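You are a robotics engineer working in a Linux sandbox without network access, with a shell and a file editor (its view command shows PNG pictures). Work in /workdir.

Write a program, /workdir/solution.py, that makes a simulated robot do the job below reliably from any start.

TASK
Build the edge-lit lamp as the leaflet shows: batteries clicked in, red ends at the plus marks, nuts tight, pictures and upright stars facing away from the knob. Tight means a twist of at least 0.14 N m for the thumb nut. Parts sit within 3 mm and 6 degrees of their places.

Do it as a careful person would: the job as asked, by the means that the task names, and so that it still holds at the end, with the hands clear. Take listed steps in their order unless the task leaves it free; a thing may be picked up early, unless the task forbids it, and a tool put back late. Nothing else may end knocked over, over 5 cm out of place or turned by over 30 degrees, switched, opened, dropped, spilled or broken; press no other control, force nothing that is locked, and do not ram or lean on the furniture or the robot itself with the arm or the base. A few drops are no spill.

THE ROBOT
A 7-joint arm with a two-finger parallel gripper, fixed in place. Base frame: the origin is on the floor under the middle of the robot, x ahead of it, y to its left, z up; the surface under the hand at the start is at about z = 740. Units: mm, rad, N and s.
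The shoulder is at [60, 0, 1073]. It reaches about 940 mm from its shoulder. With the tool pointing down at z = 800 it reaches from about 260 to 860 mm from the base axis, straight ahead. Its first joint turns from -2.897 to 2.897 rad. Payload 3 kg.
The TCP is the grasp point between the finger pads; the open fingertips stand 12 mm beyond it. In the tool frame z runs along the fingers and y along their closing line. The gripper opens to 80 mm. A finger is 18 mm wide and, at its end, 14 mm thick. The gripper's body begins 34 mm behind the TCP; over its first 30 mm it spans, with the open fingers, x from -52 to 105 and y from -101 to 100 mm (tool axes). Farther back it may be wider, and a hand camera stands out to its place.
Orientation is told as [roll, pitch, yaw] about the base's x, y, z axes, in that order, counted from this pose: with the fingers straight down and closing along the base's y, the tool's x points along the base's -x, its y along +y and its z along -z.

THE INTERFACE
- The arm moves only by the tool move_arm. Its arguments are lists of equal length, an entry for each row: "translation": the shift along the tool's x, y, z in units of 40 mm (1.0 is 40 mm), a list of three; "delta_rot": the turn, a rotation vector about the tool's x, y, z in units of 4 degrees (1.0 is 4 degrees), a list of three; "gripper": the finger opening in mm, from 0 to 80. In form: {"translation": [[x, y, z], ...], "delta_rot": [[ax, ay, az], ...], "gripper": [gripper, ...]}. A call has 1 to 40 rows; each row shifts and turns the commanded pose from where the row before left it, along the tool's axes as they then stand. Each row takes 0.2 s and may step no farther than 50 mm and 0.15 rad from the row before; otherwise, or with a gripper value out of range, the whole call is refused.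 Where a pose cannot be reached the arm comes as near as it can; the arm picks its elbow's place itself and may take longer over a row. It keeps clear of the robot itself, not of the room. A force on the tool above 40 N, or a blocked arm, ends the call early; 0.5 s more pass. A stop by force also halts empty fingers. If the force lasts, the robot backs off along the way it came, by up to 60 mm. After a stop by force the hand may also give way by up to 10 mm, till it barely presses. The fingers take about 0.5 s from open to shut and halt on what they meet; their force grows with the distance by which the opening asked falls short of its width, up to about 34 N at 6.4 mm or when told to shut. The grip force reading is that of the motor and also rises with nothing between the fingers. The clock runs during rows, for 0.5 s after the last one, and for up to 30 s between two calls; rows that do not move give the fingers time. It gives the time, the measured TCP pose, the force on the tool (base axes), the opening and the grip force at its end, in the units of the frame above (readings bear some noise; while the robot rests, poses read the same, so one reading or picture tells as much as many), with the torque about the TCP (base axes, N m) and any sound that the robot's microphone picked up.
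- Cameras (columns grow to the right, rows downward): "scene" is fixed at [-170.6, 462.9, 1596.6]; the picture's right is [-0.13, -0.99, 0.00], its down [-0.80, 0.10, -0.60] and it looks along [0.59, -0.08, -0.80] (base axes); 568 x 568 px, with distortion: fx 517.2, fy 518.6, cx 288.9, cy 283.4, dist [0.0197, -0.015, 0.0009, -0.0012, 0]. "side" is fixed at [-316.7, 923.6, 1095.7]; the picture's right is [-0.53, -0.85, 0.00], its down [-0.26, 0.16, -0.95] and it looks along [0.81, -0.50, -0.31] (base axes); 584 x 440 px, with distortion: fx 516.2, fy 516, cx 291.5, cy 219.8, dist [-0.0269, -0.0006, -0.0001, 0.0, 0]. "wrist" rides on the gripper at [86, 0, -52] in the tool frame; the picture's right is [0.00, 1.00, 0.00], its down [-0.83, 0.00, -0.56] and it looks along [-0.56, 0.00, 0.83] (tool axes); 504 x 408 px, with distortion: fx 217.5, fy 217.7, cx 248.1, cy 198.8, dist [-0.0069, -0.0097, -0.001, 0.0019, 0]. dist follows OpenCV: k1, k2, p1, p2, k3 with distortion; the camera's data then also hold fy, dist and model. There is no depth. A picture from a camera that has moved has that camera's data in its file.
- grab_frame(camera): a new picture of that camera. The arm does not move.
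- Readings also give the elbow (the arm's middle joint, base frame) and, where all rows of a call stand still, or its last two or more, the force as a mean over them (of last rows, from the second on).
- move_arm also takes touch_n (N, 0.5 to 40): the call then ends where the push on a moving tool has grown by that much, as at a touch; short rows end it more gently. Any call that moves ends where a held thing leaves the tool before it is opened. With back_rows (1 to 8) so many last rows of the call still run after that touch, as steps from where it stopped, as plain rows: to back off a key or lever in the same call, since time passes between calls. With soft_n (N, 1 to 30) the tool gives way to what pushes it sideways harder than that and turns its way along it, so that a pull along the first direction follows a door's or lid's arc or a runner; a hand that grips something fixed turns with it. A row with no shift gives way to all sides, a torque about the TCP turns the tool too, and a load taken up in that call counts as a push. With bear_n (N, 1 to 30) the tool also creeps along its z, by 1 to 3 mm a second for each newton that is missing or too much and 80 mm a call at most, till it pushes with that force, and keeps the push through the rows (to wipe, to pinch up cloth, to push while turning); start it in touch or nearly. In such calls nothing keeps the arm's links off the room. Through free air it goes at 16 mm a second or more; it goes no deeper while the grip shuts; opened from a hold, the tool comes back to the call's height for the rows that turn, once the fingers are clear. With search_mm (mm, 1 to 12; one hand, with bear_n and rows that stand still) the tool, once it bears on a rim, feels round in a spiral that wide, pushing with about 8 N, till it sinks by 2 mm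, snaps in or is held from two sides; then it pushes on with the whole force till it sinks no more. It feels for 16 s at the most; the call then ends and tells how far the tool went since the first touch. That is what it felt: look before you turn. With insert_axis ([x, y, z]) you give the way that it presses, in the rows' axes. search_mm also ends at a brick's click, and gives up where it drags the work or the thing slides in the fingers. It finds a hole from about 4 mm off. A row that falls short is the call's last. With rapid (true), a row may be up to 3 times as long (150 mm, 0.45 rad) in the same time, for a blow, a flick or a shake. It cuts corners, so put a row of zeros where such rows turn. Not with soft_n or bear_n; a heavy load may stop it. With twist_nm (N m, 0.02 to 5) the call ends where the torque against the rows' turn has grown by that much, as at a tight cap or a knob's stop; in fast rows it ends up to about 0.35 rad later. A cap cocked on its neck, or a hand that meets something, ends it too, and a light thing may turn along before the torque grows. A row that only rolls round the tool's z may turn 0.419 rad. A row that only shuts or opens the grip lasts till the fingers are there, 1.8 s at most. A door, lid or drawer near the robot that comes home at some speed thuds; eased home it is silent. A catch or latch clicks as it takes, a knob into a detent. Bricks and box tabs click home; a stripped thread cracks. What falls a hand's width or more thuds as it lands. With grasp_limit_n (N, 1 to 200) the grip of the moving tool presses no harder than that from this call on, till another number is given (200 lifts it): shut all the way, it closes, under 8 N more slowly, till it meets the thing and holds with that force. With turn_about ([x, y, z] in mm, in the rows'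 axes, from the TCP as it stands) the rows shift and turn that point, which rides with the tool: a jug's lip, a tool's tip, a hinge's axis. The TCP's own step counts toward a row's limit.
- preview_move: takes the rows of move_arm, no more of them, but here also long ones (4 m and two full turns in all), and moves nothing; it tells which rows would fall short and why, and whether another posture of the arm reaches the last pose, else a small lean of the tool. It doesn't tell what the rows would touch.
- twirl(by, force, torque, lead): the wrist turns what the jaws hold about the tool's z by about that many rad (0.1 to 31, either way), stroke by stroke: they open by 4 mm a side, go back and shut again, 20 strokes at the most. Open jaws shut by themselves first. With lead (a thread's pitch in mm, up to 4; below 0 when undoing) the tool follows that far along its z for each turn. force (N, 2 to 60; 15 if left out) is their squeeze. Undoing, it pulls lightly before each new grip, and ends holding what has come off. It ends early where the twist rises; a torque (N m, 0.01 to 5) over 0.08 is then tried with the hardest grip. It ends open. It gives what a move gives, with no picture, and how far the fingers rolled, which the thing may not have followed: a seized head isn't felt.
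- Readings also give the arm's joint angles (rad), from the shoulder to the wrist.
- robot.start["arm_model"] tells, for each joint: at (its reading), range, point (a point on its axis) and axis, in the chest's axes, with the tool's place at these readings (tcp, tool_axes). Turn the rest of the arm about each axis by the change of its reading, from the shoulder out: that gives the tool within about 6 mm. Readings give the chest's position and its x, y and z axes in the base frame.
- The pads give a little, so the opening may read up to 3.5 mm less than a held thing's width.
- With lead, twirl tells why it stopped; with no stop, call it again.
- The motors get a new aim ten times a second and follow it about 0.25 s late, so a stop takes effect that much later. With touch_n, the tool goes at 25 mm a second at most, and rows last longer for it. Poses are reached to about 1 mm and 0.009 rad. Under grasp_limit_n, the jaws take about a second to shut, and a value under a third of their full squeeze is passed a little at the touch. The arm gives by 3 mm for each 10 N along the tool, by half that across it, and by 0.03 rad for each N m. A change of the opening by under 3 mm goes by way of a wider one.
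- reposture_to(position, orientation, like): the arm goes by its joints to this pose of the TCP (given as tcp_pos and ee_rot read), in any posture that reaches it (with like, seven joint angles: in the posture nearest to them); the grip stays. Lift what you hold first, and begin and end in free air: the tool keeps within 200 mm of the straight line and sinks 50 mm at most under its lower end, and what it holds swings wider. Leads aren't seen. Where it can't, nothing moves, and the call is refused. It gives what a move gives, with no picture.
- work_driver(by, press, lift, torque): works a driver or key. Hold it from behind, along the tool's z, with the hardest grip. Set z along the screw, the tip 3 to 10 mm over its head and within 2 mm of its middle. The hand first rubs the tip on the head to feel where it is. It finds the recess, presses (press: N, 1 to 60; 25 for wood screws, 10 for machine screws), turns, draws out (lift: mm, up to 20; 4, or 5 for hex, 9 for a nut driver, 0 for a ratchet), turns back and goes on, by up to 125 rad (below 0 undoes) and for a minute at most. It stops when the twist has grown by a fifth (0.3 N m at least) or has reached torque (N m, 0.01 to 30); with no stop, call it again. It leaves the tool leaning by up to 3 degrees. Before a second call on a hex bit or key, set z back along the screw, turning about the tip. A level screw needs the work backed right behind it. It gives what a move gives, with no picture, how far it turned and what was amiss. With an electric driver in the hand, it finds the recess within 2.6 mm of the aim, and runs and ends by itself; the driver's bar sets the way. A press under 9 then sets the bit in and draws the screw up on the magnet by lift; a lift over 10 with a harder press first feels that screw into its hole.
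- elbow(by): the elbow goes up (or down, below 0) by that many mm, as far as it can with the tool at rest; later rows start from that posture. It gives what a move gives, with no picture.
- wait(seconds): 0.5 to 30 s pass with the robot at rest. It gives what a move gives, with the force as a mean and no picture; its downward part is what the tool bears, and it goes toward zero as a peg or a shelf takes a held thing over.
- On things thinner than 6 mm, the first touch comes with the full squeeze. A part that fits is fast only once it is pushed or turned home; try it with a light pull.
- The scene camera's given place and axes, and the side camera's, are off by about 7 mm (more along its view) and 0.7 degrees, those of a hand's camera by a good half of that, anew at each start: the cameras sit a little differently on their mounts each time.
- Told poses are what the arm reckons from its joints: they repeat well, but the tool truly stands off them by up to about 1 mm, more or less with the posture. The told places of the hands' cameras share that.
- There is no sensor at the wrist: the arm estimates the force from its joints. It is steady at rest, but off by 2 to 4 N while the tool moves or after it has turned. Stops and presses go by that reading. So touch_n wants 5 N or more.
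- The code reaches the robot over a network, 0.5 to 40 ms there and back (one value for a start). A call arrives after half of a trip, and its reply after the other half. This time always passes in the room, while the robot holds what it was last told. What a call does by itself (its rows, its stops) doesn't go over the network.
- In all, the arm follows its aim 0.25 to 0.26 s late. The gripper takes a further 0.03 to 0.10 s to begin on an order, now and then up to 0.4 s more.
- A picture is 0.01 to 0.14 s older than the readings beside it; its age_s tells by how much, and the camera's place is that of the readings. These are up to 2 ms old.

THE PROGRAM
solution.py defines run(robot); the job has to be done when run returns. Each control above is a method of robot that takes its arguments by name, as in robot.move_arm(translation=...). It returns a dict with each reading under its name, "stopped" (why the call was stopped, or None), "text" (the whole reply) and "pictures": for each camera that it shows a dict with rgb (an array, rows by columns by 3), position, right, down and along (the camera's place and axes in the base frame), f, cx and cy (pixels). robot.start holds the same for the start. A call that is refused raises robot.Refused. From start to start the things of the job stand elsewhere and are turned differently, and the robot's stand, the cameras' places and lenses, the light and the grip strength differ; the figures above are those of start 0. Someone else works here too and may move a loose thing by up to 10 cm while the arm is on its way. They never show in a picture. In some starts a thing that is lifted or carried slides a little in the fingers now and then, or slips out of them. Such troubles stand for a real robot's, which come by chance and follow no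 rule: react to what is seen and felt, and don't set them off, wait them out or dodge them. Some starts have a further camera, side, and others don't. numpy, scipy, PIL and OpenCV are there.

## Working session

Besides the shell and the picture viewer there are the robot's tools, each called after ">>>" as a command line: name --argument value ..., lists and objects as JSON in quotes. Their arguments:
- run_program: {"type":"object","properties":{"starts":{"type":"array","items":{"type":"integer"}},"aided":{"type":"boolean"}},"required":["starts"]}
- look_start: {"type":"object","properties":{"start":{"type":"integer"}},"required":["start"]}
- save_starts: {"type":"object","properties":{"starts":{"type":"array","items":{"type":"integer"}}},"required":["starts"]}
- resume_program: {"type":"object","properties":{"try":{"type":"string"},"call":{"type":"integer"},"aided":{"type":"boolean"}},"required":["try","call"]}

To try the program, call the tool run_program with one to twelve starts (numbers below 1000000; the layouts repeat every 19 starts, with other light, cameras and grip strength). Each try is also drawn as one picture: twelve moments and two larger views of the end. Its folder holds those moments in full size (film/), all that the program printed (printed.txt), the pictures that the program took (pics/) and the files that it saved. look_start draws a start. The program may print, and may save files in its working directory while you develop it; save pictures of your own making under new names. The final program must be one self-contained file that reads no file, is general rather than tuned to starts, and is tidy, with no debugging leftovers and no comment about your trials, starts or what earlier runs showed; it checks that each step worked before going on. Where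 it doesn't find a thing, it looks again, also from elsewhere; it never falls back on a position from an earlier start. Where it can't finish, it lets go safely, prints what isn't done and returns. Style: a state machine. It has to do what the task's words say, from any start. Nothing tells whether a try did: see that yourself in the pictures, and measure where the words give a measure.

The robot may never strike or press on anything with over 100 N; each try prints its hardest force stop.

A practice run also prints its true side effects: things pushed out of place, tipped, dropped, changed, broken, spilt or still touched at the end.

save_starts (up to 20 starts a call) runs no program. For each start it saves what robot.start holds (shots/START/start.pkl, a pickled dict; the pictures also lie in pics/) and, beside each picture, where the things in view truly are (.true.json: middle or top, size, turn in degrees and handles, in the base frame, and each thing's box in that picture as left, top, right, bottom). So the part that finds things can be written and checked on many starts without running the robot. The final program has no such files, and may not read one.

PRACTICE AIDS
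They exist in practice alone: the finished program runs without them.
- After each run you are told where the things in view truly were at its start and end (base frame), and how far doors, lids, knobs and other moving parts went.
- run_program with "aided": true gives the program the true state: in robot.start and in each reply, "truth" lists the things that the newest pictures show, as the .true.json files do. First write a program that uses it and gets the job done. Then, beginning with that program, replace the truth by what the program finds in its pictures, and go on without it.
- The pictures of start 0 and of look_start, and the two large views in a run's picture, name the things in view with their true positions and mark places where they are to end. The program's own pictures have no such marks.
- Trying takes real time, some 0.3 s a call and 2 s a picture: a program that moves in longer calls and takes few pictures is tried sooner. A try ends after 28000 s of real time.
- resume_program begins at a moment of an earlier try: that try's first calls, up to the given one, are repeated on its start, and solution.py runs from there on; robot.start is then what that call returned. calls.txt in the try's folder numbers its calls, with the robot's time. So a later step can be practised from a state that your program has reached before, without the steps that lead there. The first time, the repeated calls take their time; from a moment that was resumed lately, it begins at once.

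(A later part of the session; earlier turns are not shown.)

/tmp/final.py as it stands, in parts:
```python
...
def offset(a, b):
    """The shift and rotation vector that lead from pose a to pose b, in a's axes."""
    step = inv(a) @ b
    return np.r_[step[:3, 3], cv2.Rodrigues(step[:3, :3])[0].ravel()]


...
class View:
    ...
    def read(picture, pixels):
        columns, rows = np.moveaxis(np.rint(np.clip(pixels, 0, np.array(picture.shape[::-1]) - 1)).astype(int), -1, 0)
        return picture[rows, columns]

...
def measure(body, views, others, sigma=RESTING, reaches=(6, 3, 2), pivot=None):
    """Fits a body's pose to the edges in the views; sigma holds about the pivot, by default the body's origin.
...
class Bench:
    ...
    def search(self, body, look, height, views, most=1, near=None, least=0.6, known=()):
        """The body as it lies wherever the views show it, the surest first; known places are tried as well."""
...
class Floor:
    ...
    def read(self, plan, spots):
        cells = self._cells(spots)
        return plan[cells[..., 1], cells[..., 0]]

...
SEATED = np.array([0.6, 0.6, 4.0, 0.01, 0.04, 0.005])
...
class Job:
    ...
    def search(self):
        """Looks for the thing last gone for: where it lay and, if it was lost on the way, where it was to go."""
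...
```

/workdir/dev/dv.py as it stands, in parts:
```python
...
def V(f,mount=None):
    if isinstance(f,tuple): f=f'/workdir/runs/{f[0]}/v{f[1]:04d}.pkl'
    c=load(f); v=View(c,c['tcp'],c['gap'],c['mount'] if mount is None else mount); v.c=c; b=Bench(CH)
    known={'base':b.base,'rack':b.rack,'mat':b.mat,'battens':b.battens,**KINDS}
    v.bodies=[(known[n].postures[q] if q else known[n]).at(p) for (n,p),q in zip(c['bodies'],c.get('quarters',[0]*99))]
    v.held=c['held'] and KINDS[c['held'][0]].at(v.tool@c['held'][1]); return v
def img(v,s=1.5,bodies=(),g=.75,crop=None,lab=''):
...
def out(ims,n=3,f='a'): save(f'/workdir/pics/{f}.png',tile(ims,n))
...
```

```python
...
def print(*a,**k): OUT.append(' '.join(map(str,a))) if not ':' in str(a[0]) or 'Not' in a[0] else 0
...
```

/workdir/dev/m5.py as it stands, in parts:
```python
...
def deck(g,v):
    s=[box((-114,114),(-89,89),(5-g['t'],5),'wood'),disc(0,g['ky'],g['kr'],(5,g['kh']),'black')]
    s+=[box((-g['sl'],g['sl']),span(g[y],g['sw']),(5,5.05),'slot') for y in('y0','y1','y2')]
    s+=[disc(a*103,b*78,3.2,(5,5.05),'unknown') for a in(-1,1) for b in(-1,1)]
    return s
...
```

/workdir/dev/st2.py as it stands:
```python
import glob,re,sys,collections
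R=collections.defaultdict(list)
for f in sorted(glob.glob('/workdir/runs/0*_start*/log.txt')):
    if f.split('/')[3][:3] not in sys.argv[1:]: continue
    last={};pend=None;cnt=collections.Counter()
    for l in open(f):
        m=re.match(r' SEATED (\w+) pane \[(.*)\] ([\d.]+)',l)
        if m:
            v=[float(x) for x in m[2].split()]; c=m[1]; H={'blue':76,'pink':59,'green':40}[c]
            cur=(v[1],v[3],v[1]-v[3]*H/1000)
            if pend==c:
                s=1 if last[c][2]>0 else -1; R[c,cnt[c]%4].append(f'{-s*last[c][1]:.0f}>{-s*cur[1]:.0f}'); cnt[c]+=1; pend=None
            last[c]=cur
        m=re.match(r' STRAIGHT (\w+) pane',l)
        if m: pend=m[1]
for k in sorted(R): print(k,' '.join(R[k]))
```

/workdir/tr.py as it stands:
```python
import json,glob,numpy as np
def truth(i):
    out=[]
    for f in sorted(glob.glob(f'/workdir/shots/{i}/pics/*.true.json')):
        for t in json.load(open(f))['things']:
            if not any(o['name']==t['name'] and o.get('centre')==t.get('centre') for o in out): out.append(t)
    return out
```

```bash
cd /workdir && cat > dev/sp.py <<'EOF'
import glob,re,sys
for f in sorted(glob.glob('/workdir/runs/0*_start*/log.txt')):
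    if f.split('/')[3][:3] not in sys.argv[1:]: continue
    on=False;o=[];pic=None
    for l in open(f):
        if l.startswith('STEP'):
            on='star panel' in l
            if on: o.append(re.search(r'grip \[ *(\S+)',l)[1])
        elif on:
            m=re.match(r'\s+(\d+) picture',l)
            if m: pic=m[1]
            m=re.match(r' held \[(.*)\] (\S+)',l)
            if m: v=m[1].split(); o.append(f'#{pic}({v[0]},{v[2]},{v[4]}|{m[2]})')
            m=re.match(r' short (\S+)',l)
            if m and not o[-1].startswith('s'): o.append('s'+m[1])
            m=re.match(r' SEATED star panel \[(.*)\] (\S+)',l)
            if m: o.append('SE'+m[2])
    if o: print(f.split('/')[3][:3],f.split('start')[1][:-8],' '.join(o[:6]),'...',' '.join(o[6:][-5:]))
EOF
python dev/sp.py 030 032 033; cat dev/dv.py | head -40; cat dev/hooks.py | head -70
```

```text
030 104 76. #240(0.3,-0.,-0.1|0.4) s-0.2 SE0.92 ... 
030 106 76. #256(-1.5,-0.3,-10.5|0.46) s0.7 SE0.81 ... 
030 111 76. #272(-1.2,-0.2,-9.3|0.92) s0.3 SE0.8 ... 
030 113 76. #376(0.2,-0.,0.1|0.14) s-0.3 SE0.6 ... 
030 114 76. #267(0.7,0.4,12.4|0.52) s8.7 #285(-1.3,-0.2,-8.|0.25) s32.4 #302(0.7,0.3,9.5|0.48) ... s27.9 #319(-0.8,-0.2,-3.8|0.3) s0.5 SE0.72
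030 116 76. #296(0.6,0.3,8.2|0.71) s-0.4 SE0.86 ... 
030 117 76. #364(-0.5,-0.4,-7.7|0.67) s0.5 SE0.62 ... 
030 118 -76. #238(-0.,0.1,8.1|0.71) s0.2 SE0.95 ... 
030 119 76. #325(-1.,-0.3,-3.6|0.79) s0.7 SE0.89 SE0.87 ... 
030 120 -76. #242(0.2,-0.1,3.6|0.93) s0.2 SE0.8 ... 
032 122 76. #278(-0.3,-0.1,-3.|0.19) s0.4 SE0.92 ... 
032 123 76. #248(0.2,0.,1.5|0.21) s0.3 SE0.86 ... 
032 124 -76. #302(0.7,-0.6,7.3|0.87) s0.8 SE0.81 ... 
032 125 76. #263(-0.2,-0.3,-10.3|0.67) s0.3 SE0.86 ... 
032 126 76. #254(-0.5,-0.1,-4.|0.36) s0.3 SE0.79 ... 
032 127 -76. #291(1.3,0.4,7.8|0.67) s-0.7 SE0.88 ... 
032 128 -76. #336(-1.6,-0.7,-14.7|0.65) s1.3 SE0.37 ... 
032 129 76. #295(0.1,-0.1,-3.9|0.5) s0.4 SE0.86 ... 
032 130 76. #297(-0.3,-0.1,-3.1|0.2) s0.1 SE0.83 ... 
032 131 -76. #387(1.1,0.,3.5|0.95) s2.7 #405(1.9,0.1,5.9|0.94) s-0.2 SE0.51 ... 
032 132 76. #366(-0.1,-0.1,-1.2|0.21) s0.3 SE0.7 ... 
032 133 76. #251(-0.6,-0.,6.7|0.49) s0.3 SE0.74 ... 
033 134 -76. #332(2.6,-0.6,10.9|0.91) #334(0.7,-0.2,2.1|0.9) s35.6 #351(2.8,-0.6,13.1|0.95) #353(1.4,-0.3,6.6|0.93) ... #526(0.8,-0.4,8.5|0.9) s35.7 #543(1.3,-0.9,12.8|0.92) s1.1 SE0.59
033 135 76. #282(-0.3,-0.3,-10.5|0.28) s0.6 SE0.9 ... 
033 136 76. #357(-0.2,-0.4,-8.9|0.27) s0.5 SE0.59 ... 
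033 138 76. #295(-0.8,0.1,0.3|0.6) s-0.1 SE0.8 ... 
033 139 -76. #250(0.7,-0.2,5.|0.95) s0.4 SE0.65 ... 
033 140 -76. #355(0.6,0.1,0.6|0.77) s0.0 SE0.46 ... 
033 143 -76. #415(0.6,-0.4,4.3|0.86) s0.5 SE0.81 ... 
033 145 76. #305(-1.2,-0.3,-8.1|0.22) s0.7 SE0.89 ... 
033 147 -76. #352(-0.2,-0.2,-5.2|0.63) s0.2 SE0.78 ... 
033 149 76. #332(-0.6,-0.4,-5.3|0.43) s0.6 SE0.79 ... 
033 151 76. #361(-0.2,-0.1,4.6|0.24) s0.4 SE0.45 ... 
import sys,glob,time,os; sys.path[:0]=['/workdir','/workdir/dev']
for f in sorted(glob.glob('/workdir/src/[a-z]_*.py')): exec(compile(open(f).read(),f,'exec'))
from geo import load,save,tile,gam
from tr import truth
np.set_printoptions(precision=2,suppress=True,linewidth=200)
KINDS=make_kinds(); CH=Chain(load('/workdir/shots/0/start.pkl'))
def pics(d): return sorted(glob.glob(f'/workdir/runs/{d}/v*.pkl'))
def V(f,mount=None):
    if isinstance(f,tuple): f=f'/workdir/runs/{f[0]}/v{f[1]:04d}.pkl'
    c=load(f); v=View(c,c['tcp'],c['gap'],c['mount'] if mount is None else mount); v.c=c; b=Bench(CH)
    known={'base':b.base,'rack':b.rack,'mat':b.mat,'battens':b.battens,**KINDS}
    v.bodies=[(known[n].postures[q] if q else known[n]).at(p) for (n,p),q in zip(c['bodies'],c.get('quarters',[0]*99))]
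    v.held=c['held'] and KINDS[c['held'][0]].at(v.tool@c['held'][1]); return v
def img(v,s=1.5,bodies=(),g=.75,crop=None,lab=''):
    im=cv2.resize(gam(np.clip(v.rgb*190,0,255),g),None,fx=s,fy=s,interpolation=cv2.INTER_CUBIC)
    for b in bodies:
        e=Edges(v,b,[o for o in [*v.bodies,v.held] if o and o.name!=b.name],2)
        if not len(e.points): continue
        T=inv(v.pose)@b.pose
        for p,m in zip(v.pixels(apply(T,e.points)),e.misfit(T)): cv2.circle(im,tuple(int(x) for x in((p+.5)*s*16-8)),10,(0,255,0) if abs(m)<.6 else (255,0,0),-1,cv2.LINE_AA,4)
    if crop: im=im[int(crop[1]*s):int(crop[3]*s),int(crop[0]*s):int(crop[2]*s)]
    im=np.ascontiguousarray(im); cv2.putText(im,lab,(3,14),0,.5,(255,255,0),1); return im
def out(ims,n=3,f='a'): save(f'/workdir/pics/{f}.png',tile(ims,n))
def six(a,b): return offset(a,b)*[1,1,1,1e3,1e3,1e3]
def note(*a, when=True): pass
exec((lambda s:s[s.index('def restore_bench'):s.index('def restore(')])(open('/workdir/dev/hooks.py').read()))
def qi(p): return [q.solids for q in p.postures].index(p.solids) if p.postures else 0


# ---- development hooks (not part of the final program)
import pickle, time, sys
RESUME_FOR = 520
FORCED = ''
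np.set_printoptions(precision=2, suppress=True, linewidth=200)
class Logged:
    """counts calls, logs them"""
    def __init__(s, robot): s.r = robot; s.n = 0; s.start = robot.start; s.Refused = robot.Refused; s.log = open('log.txt', 'w'); s.t = 0; s.truth = None
    def __getattr__(s, k):
        f = getattr(s.r, k)
        def g(**kw):
            o = f(**kw); s.n += 1; s.t = o.get('t', s.t)
            if s.t > CAP[0]: raise SystemExit('dev time cap')
            if k == 'twirl' or 'heard' in o['text']: s.log.write('   RAW ' + repr({a: b for a, b in o.items() if a not in ('text', 'pictures', 'tcp_pos', 'ee_rot', 'joint angles', 'elbow', 'chest position', 'chest axes', 'truth')})[:700] + '\n')
            if o.get('truth'): s.truth = o['truth']
            if k != 'grab_frame':
                extra = [l for l in o['text'].split('\n') if not l.startswith(('t:', 'tcp', 'ee_', 'contact', 'wrist_t', 'finger_g', 'grasp_f', 'joint a', 'elbow', 'chest', 'joints allow', 'mean force', 'stops so far'))]
                opts = {a: b for a, b in kw.items() if a not in ('translation', 'delta_rot', 'gripper', 'position', 'orientation', 'like')}
                s.log.write(f"  {s.n} t{s.t} {k[:4]} {len(kw.get('gripper', []))} {opts} {o['tcp_pos']} {o['ee_rot']} F{o['contact_force']} T{o['wrist_torque']} g{o['finger_gap']}/{o['grasp_force']} {' | '.join(extra)[:260]}\n"); s.log.flush()
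            return o
        return g
LOG = None; CAP = [3600]
def note(*a, when=True):
    if when: LOG.log.write(' '.join(str(x) for x in a) + '\n'); LOG.log.flush()
_pic = Worker.picture
def _picture(self):
    p = dict(self.arm.picture('wrist')); p['tcp'] = self.arm.pose[:3, 3].copy(); p['gap'] = self.arm.gap; p['mount'] = self.mount
    p['bodies'] = [(b.name, b.pose) for b in self.bench.bodies()]; p['quarters'] = [qi(b) for b in self.bench.bodies()]; p['held'] = self.held and (self.held.name, self.held.pose); p['table'] = self.bench.table
    p['truth'] = LOG.truth
    pickle.dump(p, open(f'v{LOG.n:04d}.pkl', 'wb')); note(f'  {LOG.n} picture')
    return View(p, p['tcp'], p['gap'], self.mount)
Worker.picture = _picture
def qi(p): return [q.solids for q in p.postures].index(p.solids) if p.postures else 0
def six(a, b): return (offset(a, b) * [1, 1, 1, 1e3, 1e3, 1e3]).round(1)
def dump(job):
    w = job.hand; B = w.bench; F = job.floor
    pickle.dump(dict(mount=w.mount, table=B.table, aim=w.arm.aim, opening=w.arm.opening, fixed=[b.pose for b in (B.base, B.rack, B.mat, B.battens)], loose=[(p.name, p.pose) for p in B.loose], quarters=[qi(p) for p in B.loose], upset=B.upset, leaning=job.leaning,
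        fitted={i: (p.name, p.pose) for i, p in B.fitted.items()}, floor=(F.corner, F.strange), home=job.rack_home, sets=(job.doubtful, job.felt, job.slack)), open(f's{LOG.n:04d}.pkl', 'wb')); note('  state', LOG.n)
def restore_bench(B, s):
    B.table = s['table']; B.base.pose, B.rack.pose, B.mat.pose, B.battens.pose = s['fixed']; B.loose = [(B.kinds[n].postures[q] if q else B.kinds[n]).at(p) for (n, p), q in zip(s['loose'], s.get('quarters', [0] * 99))]; B.upset = s.get('upset', set()); B.fitted = {i: B.kinds[n].at(p) for i, (n, p) in s['fitted'].items()}
    F = Floor.__new__(Floor); F.bench = B; F.corner, F.strange = s['floor']; st = np.arange(0, 1400, CELL); F.spots = F.corner + st + 1j * st[:, None]; return F
def restore(job, f):
    s = pickle.load(open(f, 'rb')); w = job.hand; w.mount, w.arm.aim, w.arm.opening, job.rack_home = s['mount'], s['aim'], s['opening'], s['home']; job.floor = restore_bench(job.bench, s); job.doubtful, job.felt, job.slack = s.get('sets', (set(), set(), set())); job.leaning = s.get('leaning', {})
def run(robot):
    global LOG
    LOG = Logged(robot); job = Job(LOG)
    import glob
    if robot.start['t'] > 0:
        for f in sorted(glob.glob('/workdir/runs/*/s0*.pkl'), reverse=True):
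            if FORCED in f if FORCED else norm(pickle.load(open(f, 'rb')).get('aim', np.eye(4))[:3, 3] - robot.start['tcp_pos']) < 2.2 and any(f' t{robot.start["t"] - d:.1f} ' in open(f[:-9] + 'log.txt').read() for d in (0, .1, .2, .3)):
                LOG.n = int(f[-8:-4]); CAP[0] = robot.start['t'] + RESUME_FOR; restore(job, f); note('restored', f); return job.run(State.CHOOSE)
        raise SystemExit('no state')
    job.run()
```

```bash
cd /workdir && cat > /tmp/a.py <<'EOF'
exec(open('/workdir/dev/dv.py').read())
ims=[]
for d,n in (('033_start134',332),('033_start134',334),('030_start114',267),('032_start131',405)):
    v=V((d,n)); ims.append(img(v,2.0,[v.held],crop=(130,0,370,330),lab=f'{d[-3:]} {n}'))
out(ims,4)
EOF
python /tmp/a.py; sed -n 1,125p src/f_finder.py; sed -n 69,80p src/g_kinds.py
```

```text
# ---------------------------------------------------------------------------- finding and measuring

RESTING = np.array([10, 10, 0.7, 0.004, 0.004, 0.15])


def ring(x, y, z, radius, count=8):
    angles = turns(count)
    return np.c_[x + radius * np.cos(angles), y + radius * np.sin(angles), np.full(count, z)]


def frame(x, y, z):
    """Points along the four sides of a rectangle."""
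    steps = np.array([-0.7, 0, 0.7])
    return np.vstack([lattice((-x, x), steps * y, z), lattice(steps * x, (-y, y), z)])


class Look:
    """How a thing looks from afar: groups of points with the shade that each group should show.

    A telling look is proof enough where a gleam or a tilt spoils the outline.
    """

    def __init__(self, marks, yaws, step=3.0, telling=False):
        self.marks, self.yaws, self.step, self.telling = marks, np.asarray(yaws, float), step, telling

    def matches(self, view, height, within, most):
        """The best few level poses at a height, each with a score up to 1."""
        shade, (anchor, *_) = self.marks[0]
        rows, columns = np.nonzero((view.likeness(shade) > 0.5) & view.clear)
        seeds = view.ground(np.c_[columns, rows], height + anchor[2])
        seeds = np.unique(np.round(seeds[within(seeds), :2] / self.step), axis=0) * self.step
        seeds = seeds[::len(seeds) // 4000 + 1]
        yaws = np.tile(self.yaws, len(seeds))
        spots = np.repeat(in_plan(seeds), len(self.yaws)) - np.exp(1j * yaws) * complex(*anchor[:2])
        scores = np.ones(len(spots))
        for shade, points in self.marks:
            plan = spots[:, None] + np.exp(1j * yaws)[:, None] * in_plan(points)
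            heights = np.broadcast_to(height + points[:, 2], plan.shape)
            share = view.probe(shade, np.stack([plan.real, plan.imag, heights], -1)).mean(1)
            keep = share > 0.45
            spots, yaws, scores = spots[keep], yaws[keep], (scores * share ** (1 / len(self.marks)))[keep]
        found = []
        while len(spots) and len(found) < most:
            best = scores.argmax()
            near = np.abs(spots - spots[best]) < 16
            alike = near & (scores > scores[best] - 0.02) & (np.abs(wrap(yaws - yaws[best])) < 0.6)
            spot, yaw = spots[alike].mean(), yaws[best] + wrap(yaws[alike] - yaws[best]).mean()
            found.append((scores[best], flat(spot.real, spot.imag, height, yaw)))
            spots, yaws, scores = spots[~near], yaws[~near], scores[~near]
        return found


def bar_look(tone):
    return Look([(tone, lattice((-55, 55), (-5, 5), 16)), (tone, lattice(np.arange(-44, 45, 11), (-5, 5), 16)),
                 ("not " + tone, lattice((-69, 69), 0, 12)), ("not " + tone, lattice((-40, 0, 40), (-20, 20), 8)),
                 ("pale", lattice((-70, -35, 0, 35, 70), (-28, 28), 0))],
                turns(48, math.pi))


def rack_look(with_panels):
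    def slot(name, xs, zs):
        return lattice(xs, RACK_SLOTS[name], zs)

    return Look([
        ("pink", slot("pink pane", (24, 0, 45), (88, 78))), ("green", slot("green pane", range(-50, 51, 20), (40, 50))),
        ("blue", slot("blue pane", range(-45, 31, 15), (118, 136))),
        ("not green", slot("green pane", (-66, 66), (40, 52))), ("not blue", slot("blue pane", (-66, 66), (105, 115))),
        ("not blue", slot("blue pane", (-30, 0), 162)),
    ] + [("print", np.vstack([slot("left panel", (-62, 0, 62), 26), slot("right panel", (-62, 0, 62), 26),
                              slot("long panel", (-88, 0, 88), 26)]))] * with_panels, turns(90), 4.0)


BASE_LOOK = Look([(tone + " dot", lattice((-74, 74), ROWS[tone], 0)) for tone in ("pink", "green", "blue")]
                 + [("black", lattice((-96, 96), (-74, 74), (15, 30))),
                    ("pale", np.vstack([lattice((-74, 74), (-26, 2), 0), lattice((-92, 92), (-30, 10), 0)]))],
                 turns(120))
DECK_LOOK = Look([("black", np.vstack([(*KNOB, 26), ring(*KNOB, 26, 9, 3)])), ("wood", lattice((-45, 45), 52, 5)),
                  ("wood", frame(106, 81, 5)), ("not wood", frame(122, 97, 5))], turns(90))
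BATTERY_LOOK = Look([("red", lattice((17, 20), 0, 2)), ("navy", lattice((-20, -12, -4, 5), 0, 2)),
                     ("not navy", np.vstack([lattice((-12, 0), (-14, 14), 0), (-33, 0, 0)])),
                     ("not red", np.vstack([lattice(18, (-14, 14), 0), (32, 0, 0), (0, 0, 2)]))], turns(36), 2.0)
NUT_LOOK = Look([("brass", np.vstack([(0, 0, 12), ring(0, 0, 12, 7)])), ("not brass", ring(0, 0, 9, 19))],
                [0], 2.0, telling=True)
NUT_FACE = np.vstack([(0, 0, 14), ring(0, 0, 14, 2.2), ring(0, 0, 14, 4.5)])
MAT_LOOK = Look([("grey", np.vstack([(0, 0, 3), frame(26, 37, 3)])), ("pale", frame(39, 50, 0))], turns(36, math.pi))


def measure(body, views, others, sigma=RESTING, reaches=(6, 3, 2), pivot=None):
    """Fits a body's pose to the edges in the views; sigma holds about the pivot, by default the body's origin.

    Gives the pose, the share of the outline that was seen where it belongs, and the fit's uncertainty.
    A seventh unknown takes up the blur that makes a whole outline look fatter or thinner.
    """
    pivot = body.pose if pivot is None else pivot
    rest, change = inv(pivot) @ body.pose, np.zeros(7)
    cameras = [inv(view.pose) @ pivot for view in views]
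    for reach in reaches:
        edges = [Edges(view, body.at(pivot @ nudge(change[:6]) @ rest), others, reach) for view in views]
        if sum(len(found.points) for found in edges) < 8:
            return body.pose, 0.0, sigma

        def misfit(seven):
            pose = nudge(seven[:6]) @ rest
            return np.concatenate([found.misfit(camera @ pose) for found, camera in zip(edges, cameras)]) + seven[6]

        change, doubt = least_squares(misfit, np.r_[sigma, 0.15], change)
    share = (np.abs(misfit(change)) < 0.8).sum() / sum(found.expected for found in edges)
    return pivot @ nudge(change[:6]) @ rest, share, doubt[:6]


def track(body, view, others, sigma=RESTING):
    """Measures a body that may have shifted by some mm since it was last seen; gives its pose and share."""
    best = measure(body, [view], others, sigma)
    for x, y, yaw in ((0, 0, 0), (0, 4, 0), (0, -4, 0), (4, 0, 0), (-4, 0, 0), (0, 0, 0.04), (0, 0, -0.04)):
        if best[1] > (0.95 if body.name.endswith("bar") else 0.8):
            break
        again = measure(body.at(body.pose @ flat(x, y, 0, yaw)), [view], others, sigma, (12, 6, 3, 2))
        best = again if again[1] > best[1] + 0.05 else best
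    return best[:2]


def extent(body, view, others):
    """How many points of a body's outline a view should show."""
def panel_grips(length):
    grips = []
    for x, yaw, lean in product(np.linspace(-1, 1, 9) * (length / 2 - 20), SIDES, (0, 0.15, 0.3, 0.45, -0.2, -0.4)):
        pose = reaching_down(x, 0, 15, yaw, lean)
        end = apply(inv(pose), lattice(math.copysign(length / 2, pose[0, 0]), 0, (0, 33)))
        seen = apply(inv(MOUNT), end)
        hidden = (np.abs(seen[:, 1]) > 0.8 * seen[:, 2]).any()
        grips.append(Grip(abs(x) / 80 + abs(lean) + 2 * hidden, 4, pose))
    return grips


def pane_grips(tone):
```

View /workdir/pics/a.png

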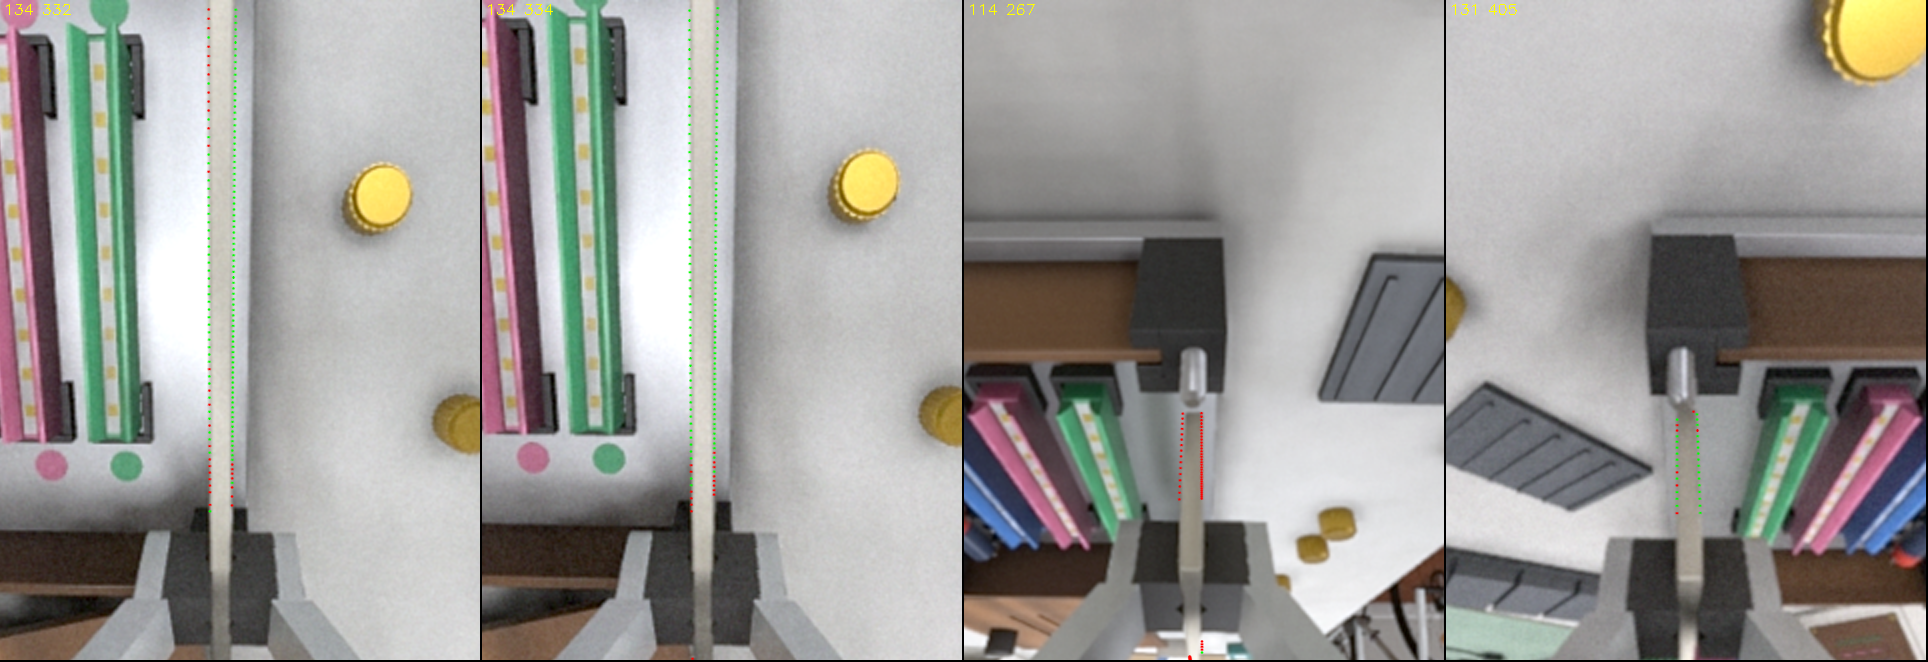

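```bash
cd /workdir && cat > /tmp/a.py <<'EOF'
exec(open('/workdir/dev/dv.py').read())
import re
S=np.array([2.0,.01,.01,1e-4,1e-4,1e-4])
for f in sorted(glob.glob('/workdir/runs/03[023]_start*/log.txt')):
    on=False;o=[];d=f.split('/')[3];fresh=True
    for l in open(f):
        if l.startswith('STEP'): on='star panel' in l
        elif on:
            m=re.match(r'\s+(\d+) picture',l)
            if m: pic=int(m[1])
            if l.startswith('STATE FIT'): fresh=True
            if l.startswith(' held') and fresh and len(o)<4:
                v=V((d,pic)); fresh=False
                pose,share,doubt=measure(v.held,[v],v.bodies,S,(6,3,2))
                o.append(f'{offset(v.held.pose,pose)[0]:.1f}±{doubt[0]:.1f}|{share:.2f}')
    if o: print(d[-3:],' '.join(o),end=';  ')
EOF
python /tmp/a.py
```

```text
104 1.1±1.7|0.17;  106 -1.4±1.7|0.58;  111 -1.4±1.5|0.91;  113 -0.2±1.7|0.14;  114 -0.6±1.9|0.03 -0.6±1.9|0.07 -0.7±1.9|0.06 -0.2±1.5|0.19;  116 1.1±0.7|0.54;  117 0.4±1.2|0.50;  118 0.1±1.1|0.45;  119 0.2±1.8|0.76;  120 0.0±0.3|0.87;  122 0.1±1.9|0.20;  123 0.0±2.0|0.20;  124 -0.4±0.2|0.92;  125 -0.4±0.8|0.62;  126 -0.0±1.9|0.32;  127 -0.1±1.8|0.76;  128 0.2±1.7|0.53;  129 0.4±1.8|0.52;  130 0.0±2.0|0.21;  131 -1.2±1.3|0.95 -0.8±0.4|0.94;  132 0.2±1.8|0.22;  133 -0.2±1.4|0.44;  134 -0.0±2.0|0.88 -0.0±2.0|0.88 0.2±0.7|0.85 -0.0±2.0|0.69;  135 0.4±1.6|0.21;  136 1.3±1.3|0.31;  138 -1.0±1.4|0.59;  139 0.2±0.3|0.94;  140 0.0±0.8|0.81;  143 -0.1±0.3|0.87;  145 -0.0±2.0|0.19;  147 -0.2±1.8|0.62;  149 0.3±1.4|0.45;  151 -0.3±0.8|0.24;  
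```

```bash
cd /workdir && for f in $(grep -l "slipped out" runs/02[5-9]_*/log.txt runs/03*_*/log.txt); do echo "== $f"; grep -v -E "RAW|  state |picture|^ seen|^ held" $f | grep -B3 "SETBACK.*slipped" | sed -E 's/\{[^}]*\} //; s/\] \[[^]]*\] F/] F/; s/ T\[[^]]*\]//' | grep -v "^--" | cut -c1-130; done | head -90; sed -n 60,133p src/e_arm.py
```

```text
== runs/025_start72/log.txt
STATE FIT 
  450 t1037.5 move 2 [317.1, 657.0, 834.6] F[0.8, 0.5, 0.0] g20.2/29.3 
  451 t1039.0 repo 0 [501.8, 427.6, 834.7] F[0.3, 1.9, 0.3] g0.0/21.5 
SETBACK the nut slipped out of the fingers
== runs/025_start80/log.txt
  65 t101.9 move 3 [74.1, 562.2, 761.1] F[-2.1, -1.5, -0.8] g28.1/0.0 
  66 t103.0 move 2 [74.1, 562.2, 761.0] F[-1.8, -0.5, -1.8] g13.2/34.0 
  67 t104.5 move 5 [73.9, 562.1, 796.1] F[-1.9, -0.6, -2.7] g0.0/25.3 
SETBACK the blue bar slipped out of the fingers
STATE PARK 
  100 t154.3 move 1 [20.8, 683.7, 817.5] F[0.3, -0.1, -1.0] g17.2/34.2 
  101 t157.1 repo 0 [227.6, 567.5, 882.0] F[0.6, 4.4, -1.1] g0.0/23.8 stopped: the held thing left the tool; the commanded pose is
SETBACK the blue bar slipped out of the fingers
  137 t213.9 move 3 [86.3, 623.8, 760.9] F[1.3, -0.4, -2.2] g28.1/0.1 
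  138 t215.0 move 2 [86.3, 623.8, 760.8] F[1.6, -0.8, -2.1] g13.2/34.4 
  139 t216.5 move 5 [86.4, 623.4, 796.0] F[0.3, -1.6, -3.4] g0.0/26.4 
SETBACK the green bar slipped out of the fingers
== runs/025_start81/log.txt
  129 t202.3 move 3 [263.2, 566.1, 761.3] F[0.8, -0.5, -1.2] g28.5/0.0 
  130 t203.4 move 2 [263.2, 566.1, 761.3] F[0.5, -0.8, -1.1] g13.3/26.8 
  131 t204.9 move 5 [262.6, 565.8, 795.5] F[1.2, 0.9, -2.7] g2.7/0.0 
SETBACK the green bar slipped out of the fingers
  180 t287.7 move 3 [264.6, 610.5, 761.6] F[0.1, -0.7, 0.4] g28.5/0.0 
  181 t288.8 move 2 [264.6, 610.4, 761.4] F[-0.1, -0.8, -0.2] g13.3/26.8 
  182 t290.4 move 5 [264.8, 610.2, 796.6] F[0.6, -0.9, -2.7] g2.0/0.1 
SETBACK the green bar slipped out of the fingers
== runs/027_start102/log.txt
  424 t829.5 move 3 [557.2, 252.2, 775.8] F[-0.2, -0.4, -0.3] g18.5/0.1 
  425 t830.6 move 2 [557.2, 252.2, 775.8] F[-0.2, 0.1, -0.8] g3.4/22.8 
  426 t832.1 move 5 [557.0, 252.1, 810.1] F[0.1, 0.7, -2.6] g0.0/15.6 
SETBACK the star panel slipped out of the fingers
== runs/027_start92/log.txt
STATE FIT 
  361 t779.7 move 2 [375.6, 465.9, 834.0] F[0.7, 1.0, -0.1] g20.3/25.2 
  362 t782.0 repo 0 [548.3, 582.8, 834.7] F[1.6, 0.9, 0.8] g0.0/18.0 stopped: the held thing left the tool; the commanded pose is 
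SETBACK the nut slipped out of the fingers
== runs/029_start105/log.txt
STATE PARK 
  441 t1228.0 move 1 [403.5, 443.3, 818.8] F[-0.6, 0.6, -1.8] g19.9/34.3 
  442 t1229.2 repo 0 [424.9, 379.7, 820.2] F[-0.1, 0.2, 0.4] g0.0/27.1 
SETBACK the nut slipped out of the fingers
== runs/030_start107/log.txt
STATE FIT 
  223 t397.2 move 3 [624.9, 285.4, 873.7] F[-1.9, 1.0, -3.5] g3.2/33.6 
  224 t399.8 repo 0 [619.0, 359.6, 874.0] F[-1.8, -2.4, -0.5] g0.0/24.9 stopped: the held thing left the tool; the commanded pose 
SETBACK the right panel slipped out of the fingers
== runs/030_start109/log.txt
  82 t136.5 move 5 [328.4, 569.1, 790.4] F[0.4, -0.4, 0.8] g20.3/0.1 
STATE PARK 
  83 t137.7 move 1 [328.1, 569.2, 817.0] F[-0.8, 1.2, -1.1] g0.0/21.2 stopped in row 1: the held thing left the tool; the commande
SETBACK the nut slipped out of the fingers
== runs/030_start120/log.txt
  448 t1416.4 move 3 [504.0, 697.4, 860.6] F[-0.6, 0.5, 0.3] g17.9/0.1 
  449 t1417.5 move 2 [504.0, 697.5, 860.6] F[-0.5, 0.7, 0.3] g3.5/24.1 
  450 t1419.5 move 5 [504.2, 697.8, 895.6] F[-0.6, 0.2, 0.6] g0.0/18.6 stopped in row 5: the held thing left the tool; the command
SETBACK the pink pane slipped out of the fingers
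== runs/032_start131/log.txt
  48 t105.5 move 3 [465.8, 529.6, 755.0] F[0.0, 0.3, 0.2] g34.7/0.0 
  49 t106.6 move 2 [465.8, 529.6, 755.0] F[-0.3, 0.8, 0.0] g20.2/29.0 
  50 t108.6 move 5 [465.8, 529.4, 790.9] F[-0.1, 0.9, -1.1] g0.0/22.4 stopped in row 5: the held thing left the tool; the commande
SETBACK the nut slipped out of the fingers
STATE PARK 
  111 t214.8 move 1 [423.6, 359.5, 816.5] F[-0.4, -0.2, -1.1] g21.1/0.0 
  112 t216.0 repo 0 [363.0, 451.2, 816.6] F[0.3, -0.4, -0.1] g0.0/22.8 stopped: the held thing left the tool; the commanded pose i
SETBACK the nut slipped out of the fingers
== runs/033_start137/log.txt
STATE FIT 
  232 t423.7 move 3 [109.1, 596.6, 853.2] F[0.6, 1.5, 0.3] g3.4/0.0 
  233 t424.9 repo 0 [112.5, 598.1, 853.0] F[0.4, 1.4, 0.4] g0.0/19.8 stopped: the held thing left the tool; the commanded pose is 
SETBACK the right panel slipped out of the fingers
== runs/033_start149/log.txt
  105 t176.2 move 3 [130.5, 755.4, 762.1] F[-0.3, -0.7, 0.0] g28.4/0.1 
  106 t177.3 move 2 [130.5, 755.3, 762.0] F[-0.6, -1.0, -0.1] g13.3/24.4 
  107 t178.9 move 5 [130.4, 755.6, 797.1] F[0.6, -1.8, -2.4] g0.0/16.9 
SETBACK the green bar slipped out of the fingers
  120 t198.6 move 5 [130.1, 755.4, 796.4] F[0.9, 0.2, -3.5] g13.3/24.7 
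STATE FIT 
  121 t199.7 move 2 [130.4, 755.7, 841.7] F[2.1, -0.1, -2.0] g0.0/18.4 
SETBACK the green bar slipped out of the fingers
  153 t269.9 move 5 [219.7, 597.1, 882.3] F[0.4, -0.1, -3.1] g13.7/24.0 
STATE PARK 
  154 t270.8 move 1 [219.8, 597.0, 910.1] F[0.0, 1.9, -2.3] g0.0/16.5 
SETBACK the green bar slipped out of the fingers
== runs/033_start151/log.txt
  419 t721.8 move 5 [664.8, 186.3, 789.8] F[-0.3, 0.2, -0.7] g20.0/38.1 
STATE FIT 
  420 t723.2 move 3 [664.4, 186.6, 860.5] F[-0.2, -1.5, -1.8] g0.0/29.1 
SETBACK the nut slipped out of the fingers
        middle = (low[6] + high[6]) / 2
        joints = np.array([bearing, 0.6, 0, 1.6, 0, 0.9, middle + wrap(bearing - yaw_of(pose) - middle)])
        for count in range(60):
            now, points, axes = self.forward(joints)
            error = np.r_[(pose - now)[:3, 3] / 300, cv2.Rodrigues(pose[:3, :3] @ now[:3, :3].T)[0].ravel()]
            if count > 12 and norm(error) < 1e-3:
                return joints if (joints > low + margin).all() and (joints < high - margin).all() else None
            slope = np.vstack([np.cross(axes, now[:3, 3] - points).T / 300, axes.T])
            inverse = slope.T @ inv(slope @ slope.T + 1e-4 * np.eye(6))
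            upright = -0.4 * joints * (np.arange(7) == 2) * (count < 12)
            step = inverse @ (error - slope @ upright) + upright
            joints = joints + step * min(1.0, 0.4 / max(np.abs(step).max(), 1e-9))
        return None


class Arm:
    """Moves in terms of poses. The aim is the pose last asked for, the pose is the one measured."""

    def __init__(self, robot):
        self.robot, self.chain = robot, Chain(robot.start)
        self.opening = robot.start["finger_gap"]
        self._read(robot.start)

    def _read(self, reply, aim=None):
        roll, pitch, yaw = reply["ee_rot"]
        self.pose = shift(*reply["tcp_pos"]) @ turn(z=yaw) @ turn(y=pitch) @ turn(x=roll) @ FINGERS_DOWN
        self.gap, self.joints = reply["finger_gap"], np.array(reply["joint angles"])
        self.stopped, self.heard = reply["stopped"], str(reply.get("heard"))
        self.aim = self.pose if aim is None or self.stopped else aim
        return not self.stopped

    def _rows(self, poses, **options):
        for first in range(0, len(poses), 40):
            batch = poses[first:first + 40]
            rows = np.array([offset(a, b) for a, b in zip([self.aim, *batch], batch)])
            reply = self.robot.move_arm(translation=(rows[:, :3] / 40).tolist(),
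                                        delta_rot=(np.degrees(rows[:, 3:]) / 4).tolist(),
                                        gripper=[float(np.clip(self.opening, 0, 80))] * len(rows), **options)
            if not self._read(reply, batch[-1]):
                return False
        return True

    def move(self, *goals, speed=150.0, rest=0, **options):
        """Goes through the poses in straight lines; false if the move was stopped."""
        poses = []
        for start, goal in zip([self.aim, *goals], goals):
            way = offset(start, goal)
            count = max(1, math.ceil(norm(way[:3]) / (speed * ROW_TIME)), math.ceil(norm(way[3:]) / 0.12))
            poses += [start @ nudge(way * (i + 1) / count) for i in range(count)]
        return self._rows(poses + poses[-1:] * rest, **options)

    def feel(self, step, speed=9.0, touch_n=8.0):
        """Shifts the tool until it touches something; true if it went all the way."""
        start, way = self.aim, unit(step)
        if self.move(shift(*step) @ start, speed=speed, touch_n=touch_n):
            return True
        if norm(offset(start, self.pose)[3:]) < 0.02:
            self.aim = shift(*way * ((self.pose - start)[:3, 3] @ way)) @ start
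        return False

    def swing(self, goal, joints, splits=3):
        """Goes to a pose by the joints, in halves where the whole way is refused."""
        upright = goal @ FINGERS_DOWN
        angles = [math.atan2(upright[2, 1], upright[2, 2]), -math.asin(upright[2, 0]),
                  math.atan2(upright[1, 0], upright[0, 0])]
        try:
            reply = self.robot.reposture_to(position=goal[:3, 3].tolist(), orientation=angles, like=joints.tolist())
        except self.robot.Refused:
            if not splits:
                raise
            half = (self.joints + joints) / 2
            return self.swing(self.chain.forward(half)[0], half, splits - 1) and self.swing(goal, joints, splits - 1)
        return self._read(reply, goal)
```

```bash
cd /workdir && cat > dev/off.py <<'EOF'
# rows: start yaw base(2) short(2) short(2) long(2) star(2) deck(2) green(2) pink(2) blue(2)
import sys,numpy as np,re,glob
for l in sys.stdin:
    v=[float(x) for x in l.split()]
    if not v: continue
    s,yaw=int(v[0]),np.radians(v[1]); P=np.array(v[2:]).reshape(-1,2)@[1,1j]
    c=P[:5].mean(); u=np.exp(1j*yaw); d=(P[1]-P[2])/u; d*=np.sign(d.real); e=(P[3]-P[4])/u/1j
    u*=np.exp(1j*(np.angle(d)*.4+np.angle(e)*.25))
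    q=(P[5:]-c)/u-np.array([0,-40j,-12j,16j]); cam={}
    for f in glob.glob(f'/workdir/runs/*_start{s}/log.txt'):
        for m in re.finditer(r' SEATED (\w+) pane \[(.*)\]',open(f).read()):
            w=[float(x) for x in m[2].split()]; H={'blue':76,'pink':59,'green':40}[m[1]]; cam[m[1][0]]=f'[{w[0]+w[4]*H/1e3:.1f},{w[1]-w[3]*H/1e3:.1f}]'
    print(s,' '.join(f'{n}({z.real:.1f},{z.imag:.1f})={abs(z):.1f}{cam.get(n,"")}' for n,z in zip('dgpb',q)))
EOF
python dev/off.py <<'EOF'
122 -38 473 552 393 615 553 490 520 612 426 492 472 552 447 520 464 543 482 566
123 -40 516 502 438 567 594 436 565 561 467 443 515 502 490 471 508 493 526 514
124 -44 499 510 426 581 573 440 552 566 446 455 499 510 472 482 490 502 509 521
125 -37 469 494 388 555 551 432 516 555 423 432 469 494 445 461 462 486 477 506
126 -35 528 464 445 523 611 406 573 527 484 402 528 465 505 433 522 455 538 480
127 132 526 506 594 431 457 582 469 455 582 558 526 507 555 533 535 515 513 494
128 46 449 536 378 463 520 609 394 589 504 482 449 536 478 509 460 526 438 548
129 -37 463 539 382 600 544 476 510 599 417 478 463 539 438 508 455 528 473 552
130 -34 428 568 343 625 512 511 470 632 385 505 427 568 406 534 421 558 437 581
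131 0 540 441 438 442 642 440 540 518 539 364 540 441 540 400 539 427 541 457
132 -51 439 549 374 628 503 470 499 597 380 500 439 548 407 522 429 542 450 557
133 -43 528 464 454 534 602 395 581 520 476 408 529 465 501 436 521 455 538 475
134 -49 500 477 433 554 567 400 558 527 442 426 500 477 470 450 492 469 510 487
135 -41 498 525 421 592 574 458 548 582 447 468 498 526 471 496 489 517 506 537
136 -21 430 559 336 596 525 522 458 631 403 488 430 559 415 522 424 547 435 574
138 -42 550 478 474 546 626 409 602 535 498 421 550 478 524 447 544 469 561 489
139 -29 185 650 96 700 275 601 223 717 148 583 185 651 165 615 179 642 192 664
140 49 487 511 420 435 554 588 430 562 544 460 487 512 517 486 497 503 476 522
143 -42 500 514 425 582 576 445 552 570 449 457 501 514 474 484 493 507 513 527
145 -30 543 472 455 523 630 421 581 539 504 406 543 472 522 439 538 463 552 487
147 50 452 540 387 462 517 618 393 589 512 491 453 540 485 514 461 533 443 550
149 -35 431 573 347 630 514 515 475 636 388 509 430 572 407 539 424 562 439 585
151 -47 432 552 363 627 501 476 489 603 375 499 432 551 403 524 424 545 443 561
EOF
```

```text
122 d(-0.7,-0.8)=1.0 g(-0.7,-1.4)=1.5[-1.1,-0.2] p(-1.4,-0.8)=1.6[-1.0,0.4] b(-1.4,0.4)=1.5[-1.0,1.7]
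123 d(-0.9,-0.5)=1.0 g(-0.2,-0.3)=0.3[0.0,0.6] p(-0.5,0.1)=0.5[-0.3,0.5] b(-0.2,-0.2)=0.3[-0.4,0.1]
124 d(0.1,-0.4)=0.4 g(0.1,0.7)=0.7[-0.6,0.7] p(-0.8,-0.4)=0.9[-1.2,0.1] b(-0.3,-1.6)=1.6[-0.3,-1.5]
125 d(-0.6,0.1)=0.6 g(0.2,-0.7)=0.7[0.6,-1.7] p(-1.3,1.5)=2.0[-0.4,1.3] b(-1.4,-1.5)=2.1[-1.2,-1.5]
126 d(-0.5,0.4)=0.6 g(-0.9,1.0)=1.3[-0.6,-0.1] p(0.3,0.7)=0.8[0.7,0.4] b(-1.0,2.4)=2.6[-1.0,1.9]
127 d(0.2,-0.7)=0.7 g(-0.0,0.4)=0.4[0.0,-0.1] p(0.1,-0.7)=0.7[-0.3,-0.3] b(-0.7,1.7)=1.8[-0.4,1.2]
128 d(0.1,0.1)=0.2 g(1.0,0.5)=1.1[0.6,-0.6] p(0.6,-2.7)=2.8[2.1,-3.3] b(1.1,0.4)=1.2[0.6,0.1]
129 d(-0.5,0.4)=0.6 g(-1.6,0.5)=1.7[-1.1,0.1] p(-0.2,-1.2)=1.3[0.2,-1.1] b(-0.4,0.8)=0.9[-1.2,0.2]
130 d(-0.4,-0.5)=0.6 g(1.2,-0.4)=1.3[0.8,0.7] p(0.2,-0.1)=0.3[-0.1,0.1] b(0.6,-0.1)=0.7[0.5,0.0]
131 d(0.2,0.0)=0.2 g(0.4,-1.0)=1.1[0.1,-1.1] p(-0.7,-2.0)=2.1[-1.4,-1.9] b(1.1,0.0)=1.1[0.4,0.7]
132 d(0.6,-0.5)=0.8 g(0.6,-1.7)=1.8[0.4,-2.0] p(-1.0,-0.0)=1.0[-0.9,0.5] b(0.6,-2.3)=2.4[-0.9,-1.7]
133 d(0.0,1.1)=1.1 g(-0.6,0.8)=1.0[-0.9,0.0] p(1.0,0.4)=1.1[0.7,-0.2] b(-0.2,-1.4)=1.4[-0.5,-1.8]
134 d(-0.2,0.1)=0.2 g(0.5,-0.2)=0.6[0.8,-0.2] p(0.6,0.8)=1.1[1.3,1.5] b(-1.1,-1.8)=2.1[-0.7,-1.6]
135 d(-0.4,1.0)=1.1 g(-0.9,0.7)=1.1[0.6,-0.1] p(-1.2,0.3)=1.2[-0.6,-0.5] b(-1.6,-1.4)=2.1[-1.0,-1.9]
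136 d(-0.3,-0.3)=0.4 g(-0.9,-0.3)=1.0[0.5,-0.1] p(-1.6,-1.7)=2.3[-0.4,-1.6] b(-1.1,-0.5)=1.2[-1.2,-0.2]
138 d(-0.1,0.1)=0.2 g(1.4,-0.3)=1.4[0.4,-0.4] p(1.4,1.4)=2.0[0.7,1.7] b(0.7,-0.3)=0.7[0.7,0.1]
139 d(-0.7,0.5)=0.9 g(-0.8,-0.7)=1.0[-0.5,-1.7] p(-1.6,1.7)=2.4[-0.6,1.6] b(-0.9,-0.7)=1.2[-0.4,-0.0]
140 d(0.6,0.5)=0.8 g(0.9,0.8)=1.2[-0.2,-0.6] p(0.4,-0.9)=1.0[-0.3,-1.5] b(0.9,-0.6)=1.1[-0.1,-1.5]
143 d(0.2,0.7)=0.7 g(0.3,0.3)=0.5[0.5,0.3] p(-1.1,2.1)=2.4[-1.0,1.5] b(0.3,2.4)=2.4[-0.3,1.7]
145 d(0.4,0.0)=0.4 g(-1.2,0.9)=1.5[-0.9,1.7] p(0.6,1.7)=1.8[0.8,1.5] b(0.7,1.5)=1.7[0.5,1.4]
147 d(0.5,-0.6)=0.8 g(1.0,-1.8)=2.1[-0.1,-1.5] p(0.3,0.8)=0.8[-0.6,1.5] b(1.8,-2.5)=3.1[1.6,-2.0]
149 d(-0.5,-1.1)=1.2 g(-0.6,-1.3)=1.4[-0.4,0.2] p(0.3,-0.7)=0.8[0.4,0.3] b(-0.5,-1.3)=1.3[-0.3,0.4]
151 d(0.3,-0.3)=0.4 g(0.5,0.1)=0.5[0.7,-0.5] p(-0.7,1.8)=1.9[-0.5,1.9] b(0.4,-1.4)=1.5[-0.5,-1.2]
```

```bash
cd /workdir && sed -e "s/r' STRAIGHT (\\\\w+) pane',l)/r' STRAIGHT (\\\\w+) pane (\\\\d)',l)/; s/pend=m\[1\]/pend=m[1]; eff=m[2]/; s/R\[c,cnt\[c\]%4\]/R[c,eff]/; s/{-s\*cur\[1\]:.0f}'/{-s*cur[1]:.0f}({s*cur[2]:.1f})'/" dev/st2.py > dev/st3.py; python dev/st3.py 033; for s in 134 135 136 138 139 140 143 145 147 149 151; do echo -n "$s:$(grep -c ' STRAIGHT ' runs/033_start$s/log.txt) "; done; echo; n=$(grep -n "SETBACK the battery did not go in" runs/033_start147/log.txt | head -1 | cut -d: -f1); sed -n "$((n-14)),$((n+75))p" runs/033_start147/log.txt | grep -E "^STEP|held|slid|short|SETBACK|^STATE (PARK|PICK)" | cut -c1-120
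```

```text
('blue', '0') 68>15(2.0) 30>-19(-1.7) 34>-35(-2.1) 35>0(0.1) 30>-38(-1.6) 38>-52(-3.0) 52>-27(-1.7) 37>-2(0.2) 19>-33(-2.0) 38>4(-0.3) 28>-32(-2.1) 32>15(1.5) 30>-5(0.2) 65>26(1.6) 35>-22(-2.0) 31>-46(-2.5) 46>-20(-1.7) 46>-19(-2.1) 19>30(2.5) 54>-32(-3.0) 32>-36(-2.3) 36>23(1.8) 43>-22(-2.0) 36>-26(-1.9) 37>23(1.0) 50>-23(-0.9)
('blue', '1') 15>-27(-1.5) 67>-37(-1.5) 30>-54(-3.6)
('green', '0') 66>-26(-1.6) 50>-23(-1.5) 36>-1(0.2)
('pink', '0') 66>-36(-2.2) 36>29(1.5) 40>-4(-0.3) 58>-42(-1.6) 42>-39(-1.7) 39>-52(-2.5) 52>-36(-1.3) 36>-57(-2.5) 57>-32(-1.4) 78>-26(-2.0) 26>34(2.0) 37>-35(-2.3) 44>19(1.6) 38>23(1.7) 62>-28(-1.5) 54>8(0.1) 40>23(1.5) 37>-33(-1.5) 97>-32(-1.4) 53>-46(-1.7) 46>-35(-1.6) 35>-1(0.3) 63>-33(-2.0)
134:4 135:3 136:8 138:7 139:4 140:3 143:15 145:6 147:8 149:7 151:3 
 held [-0.4  0.  -0.2 -0.   0.7  0.1] 0.55
 slid [  1.8   0.   -0.8  -0.1 108.7   0.3] 0.74
 held [-0.3 -0.   0.   0.  -2.   0.2] 0.94
 short 1.3 None
SETBACK the battery did not go in
 held [-0.2  0.   0.1 -0.  -0.2  0. ] 0.94
 short 1.3 None
SETBACK the battery did not go in
 held [-0.2 -0.   0.1  0.  -0.1 -0.1] 0.94
 short 1.0 None
SETBACK the battery did not go in
STATE PARK 
STATE PICK 
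STEP 5 battery  cost 1.5 grip [0. 0. 5.] [ 0.  0. -1.] 1.0 skew [0. 0. 0.]
 held [-0.2  0.  -0.2 -0.   0.8  0.1] 0.61
 slid [ 0.4  0.  -0.7 -0.  -0.3  0.2] 0.61
 short 0.3 snap
```

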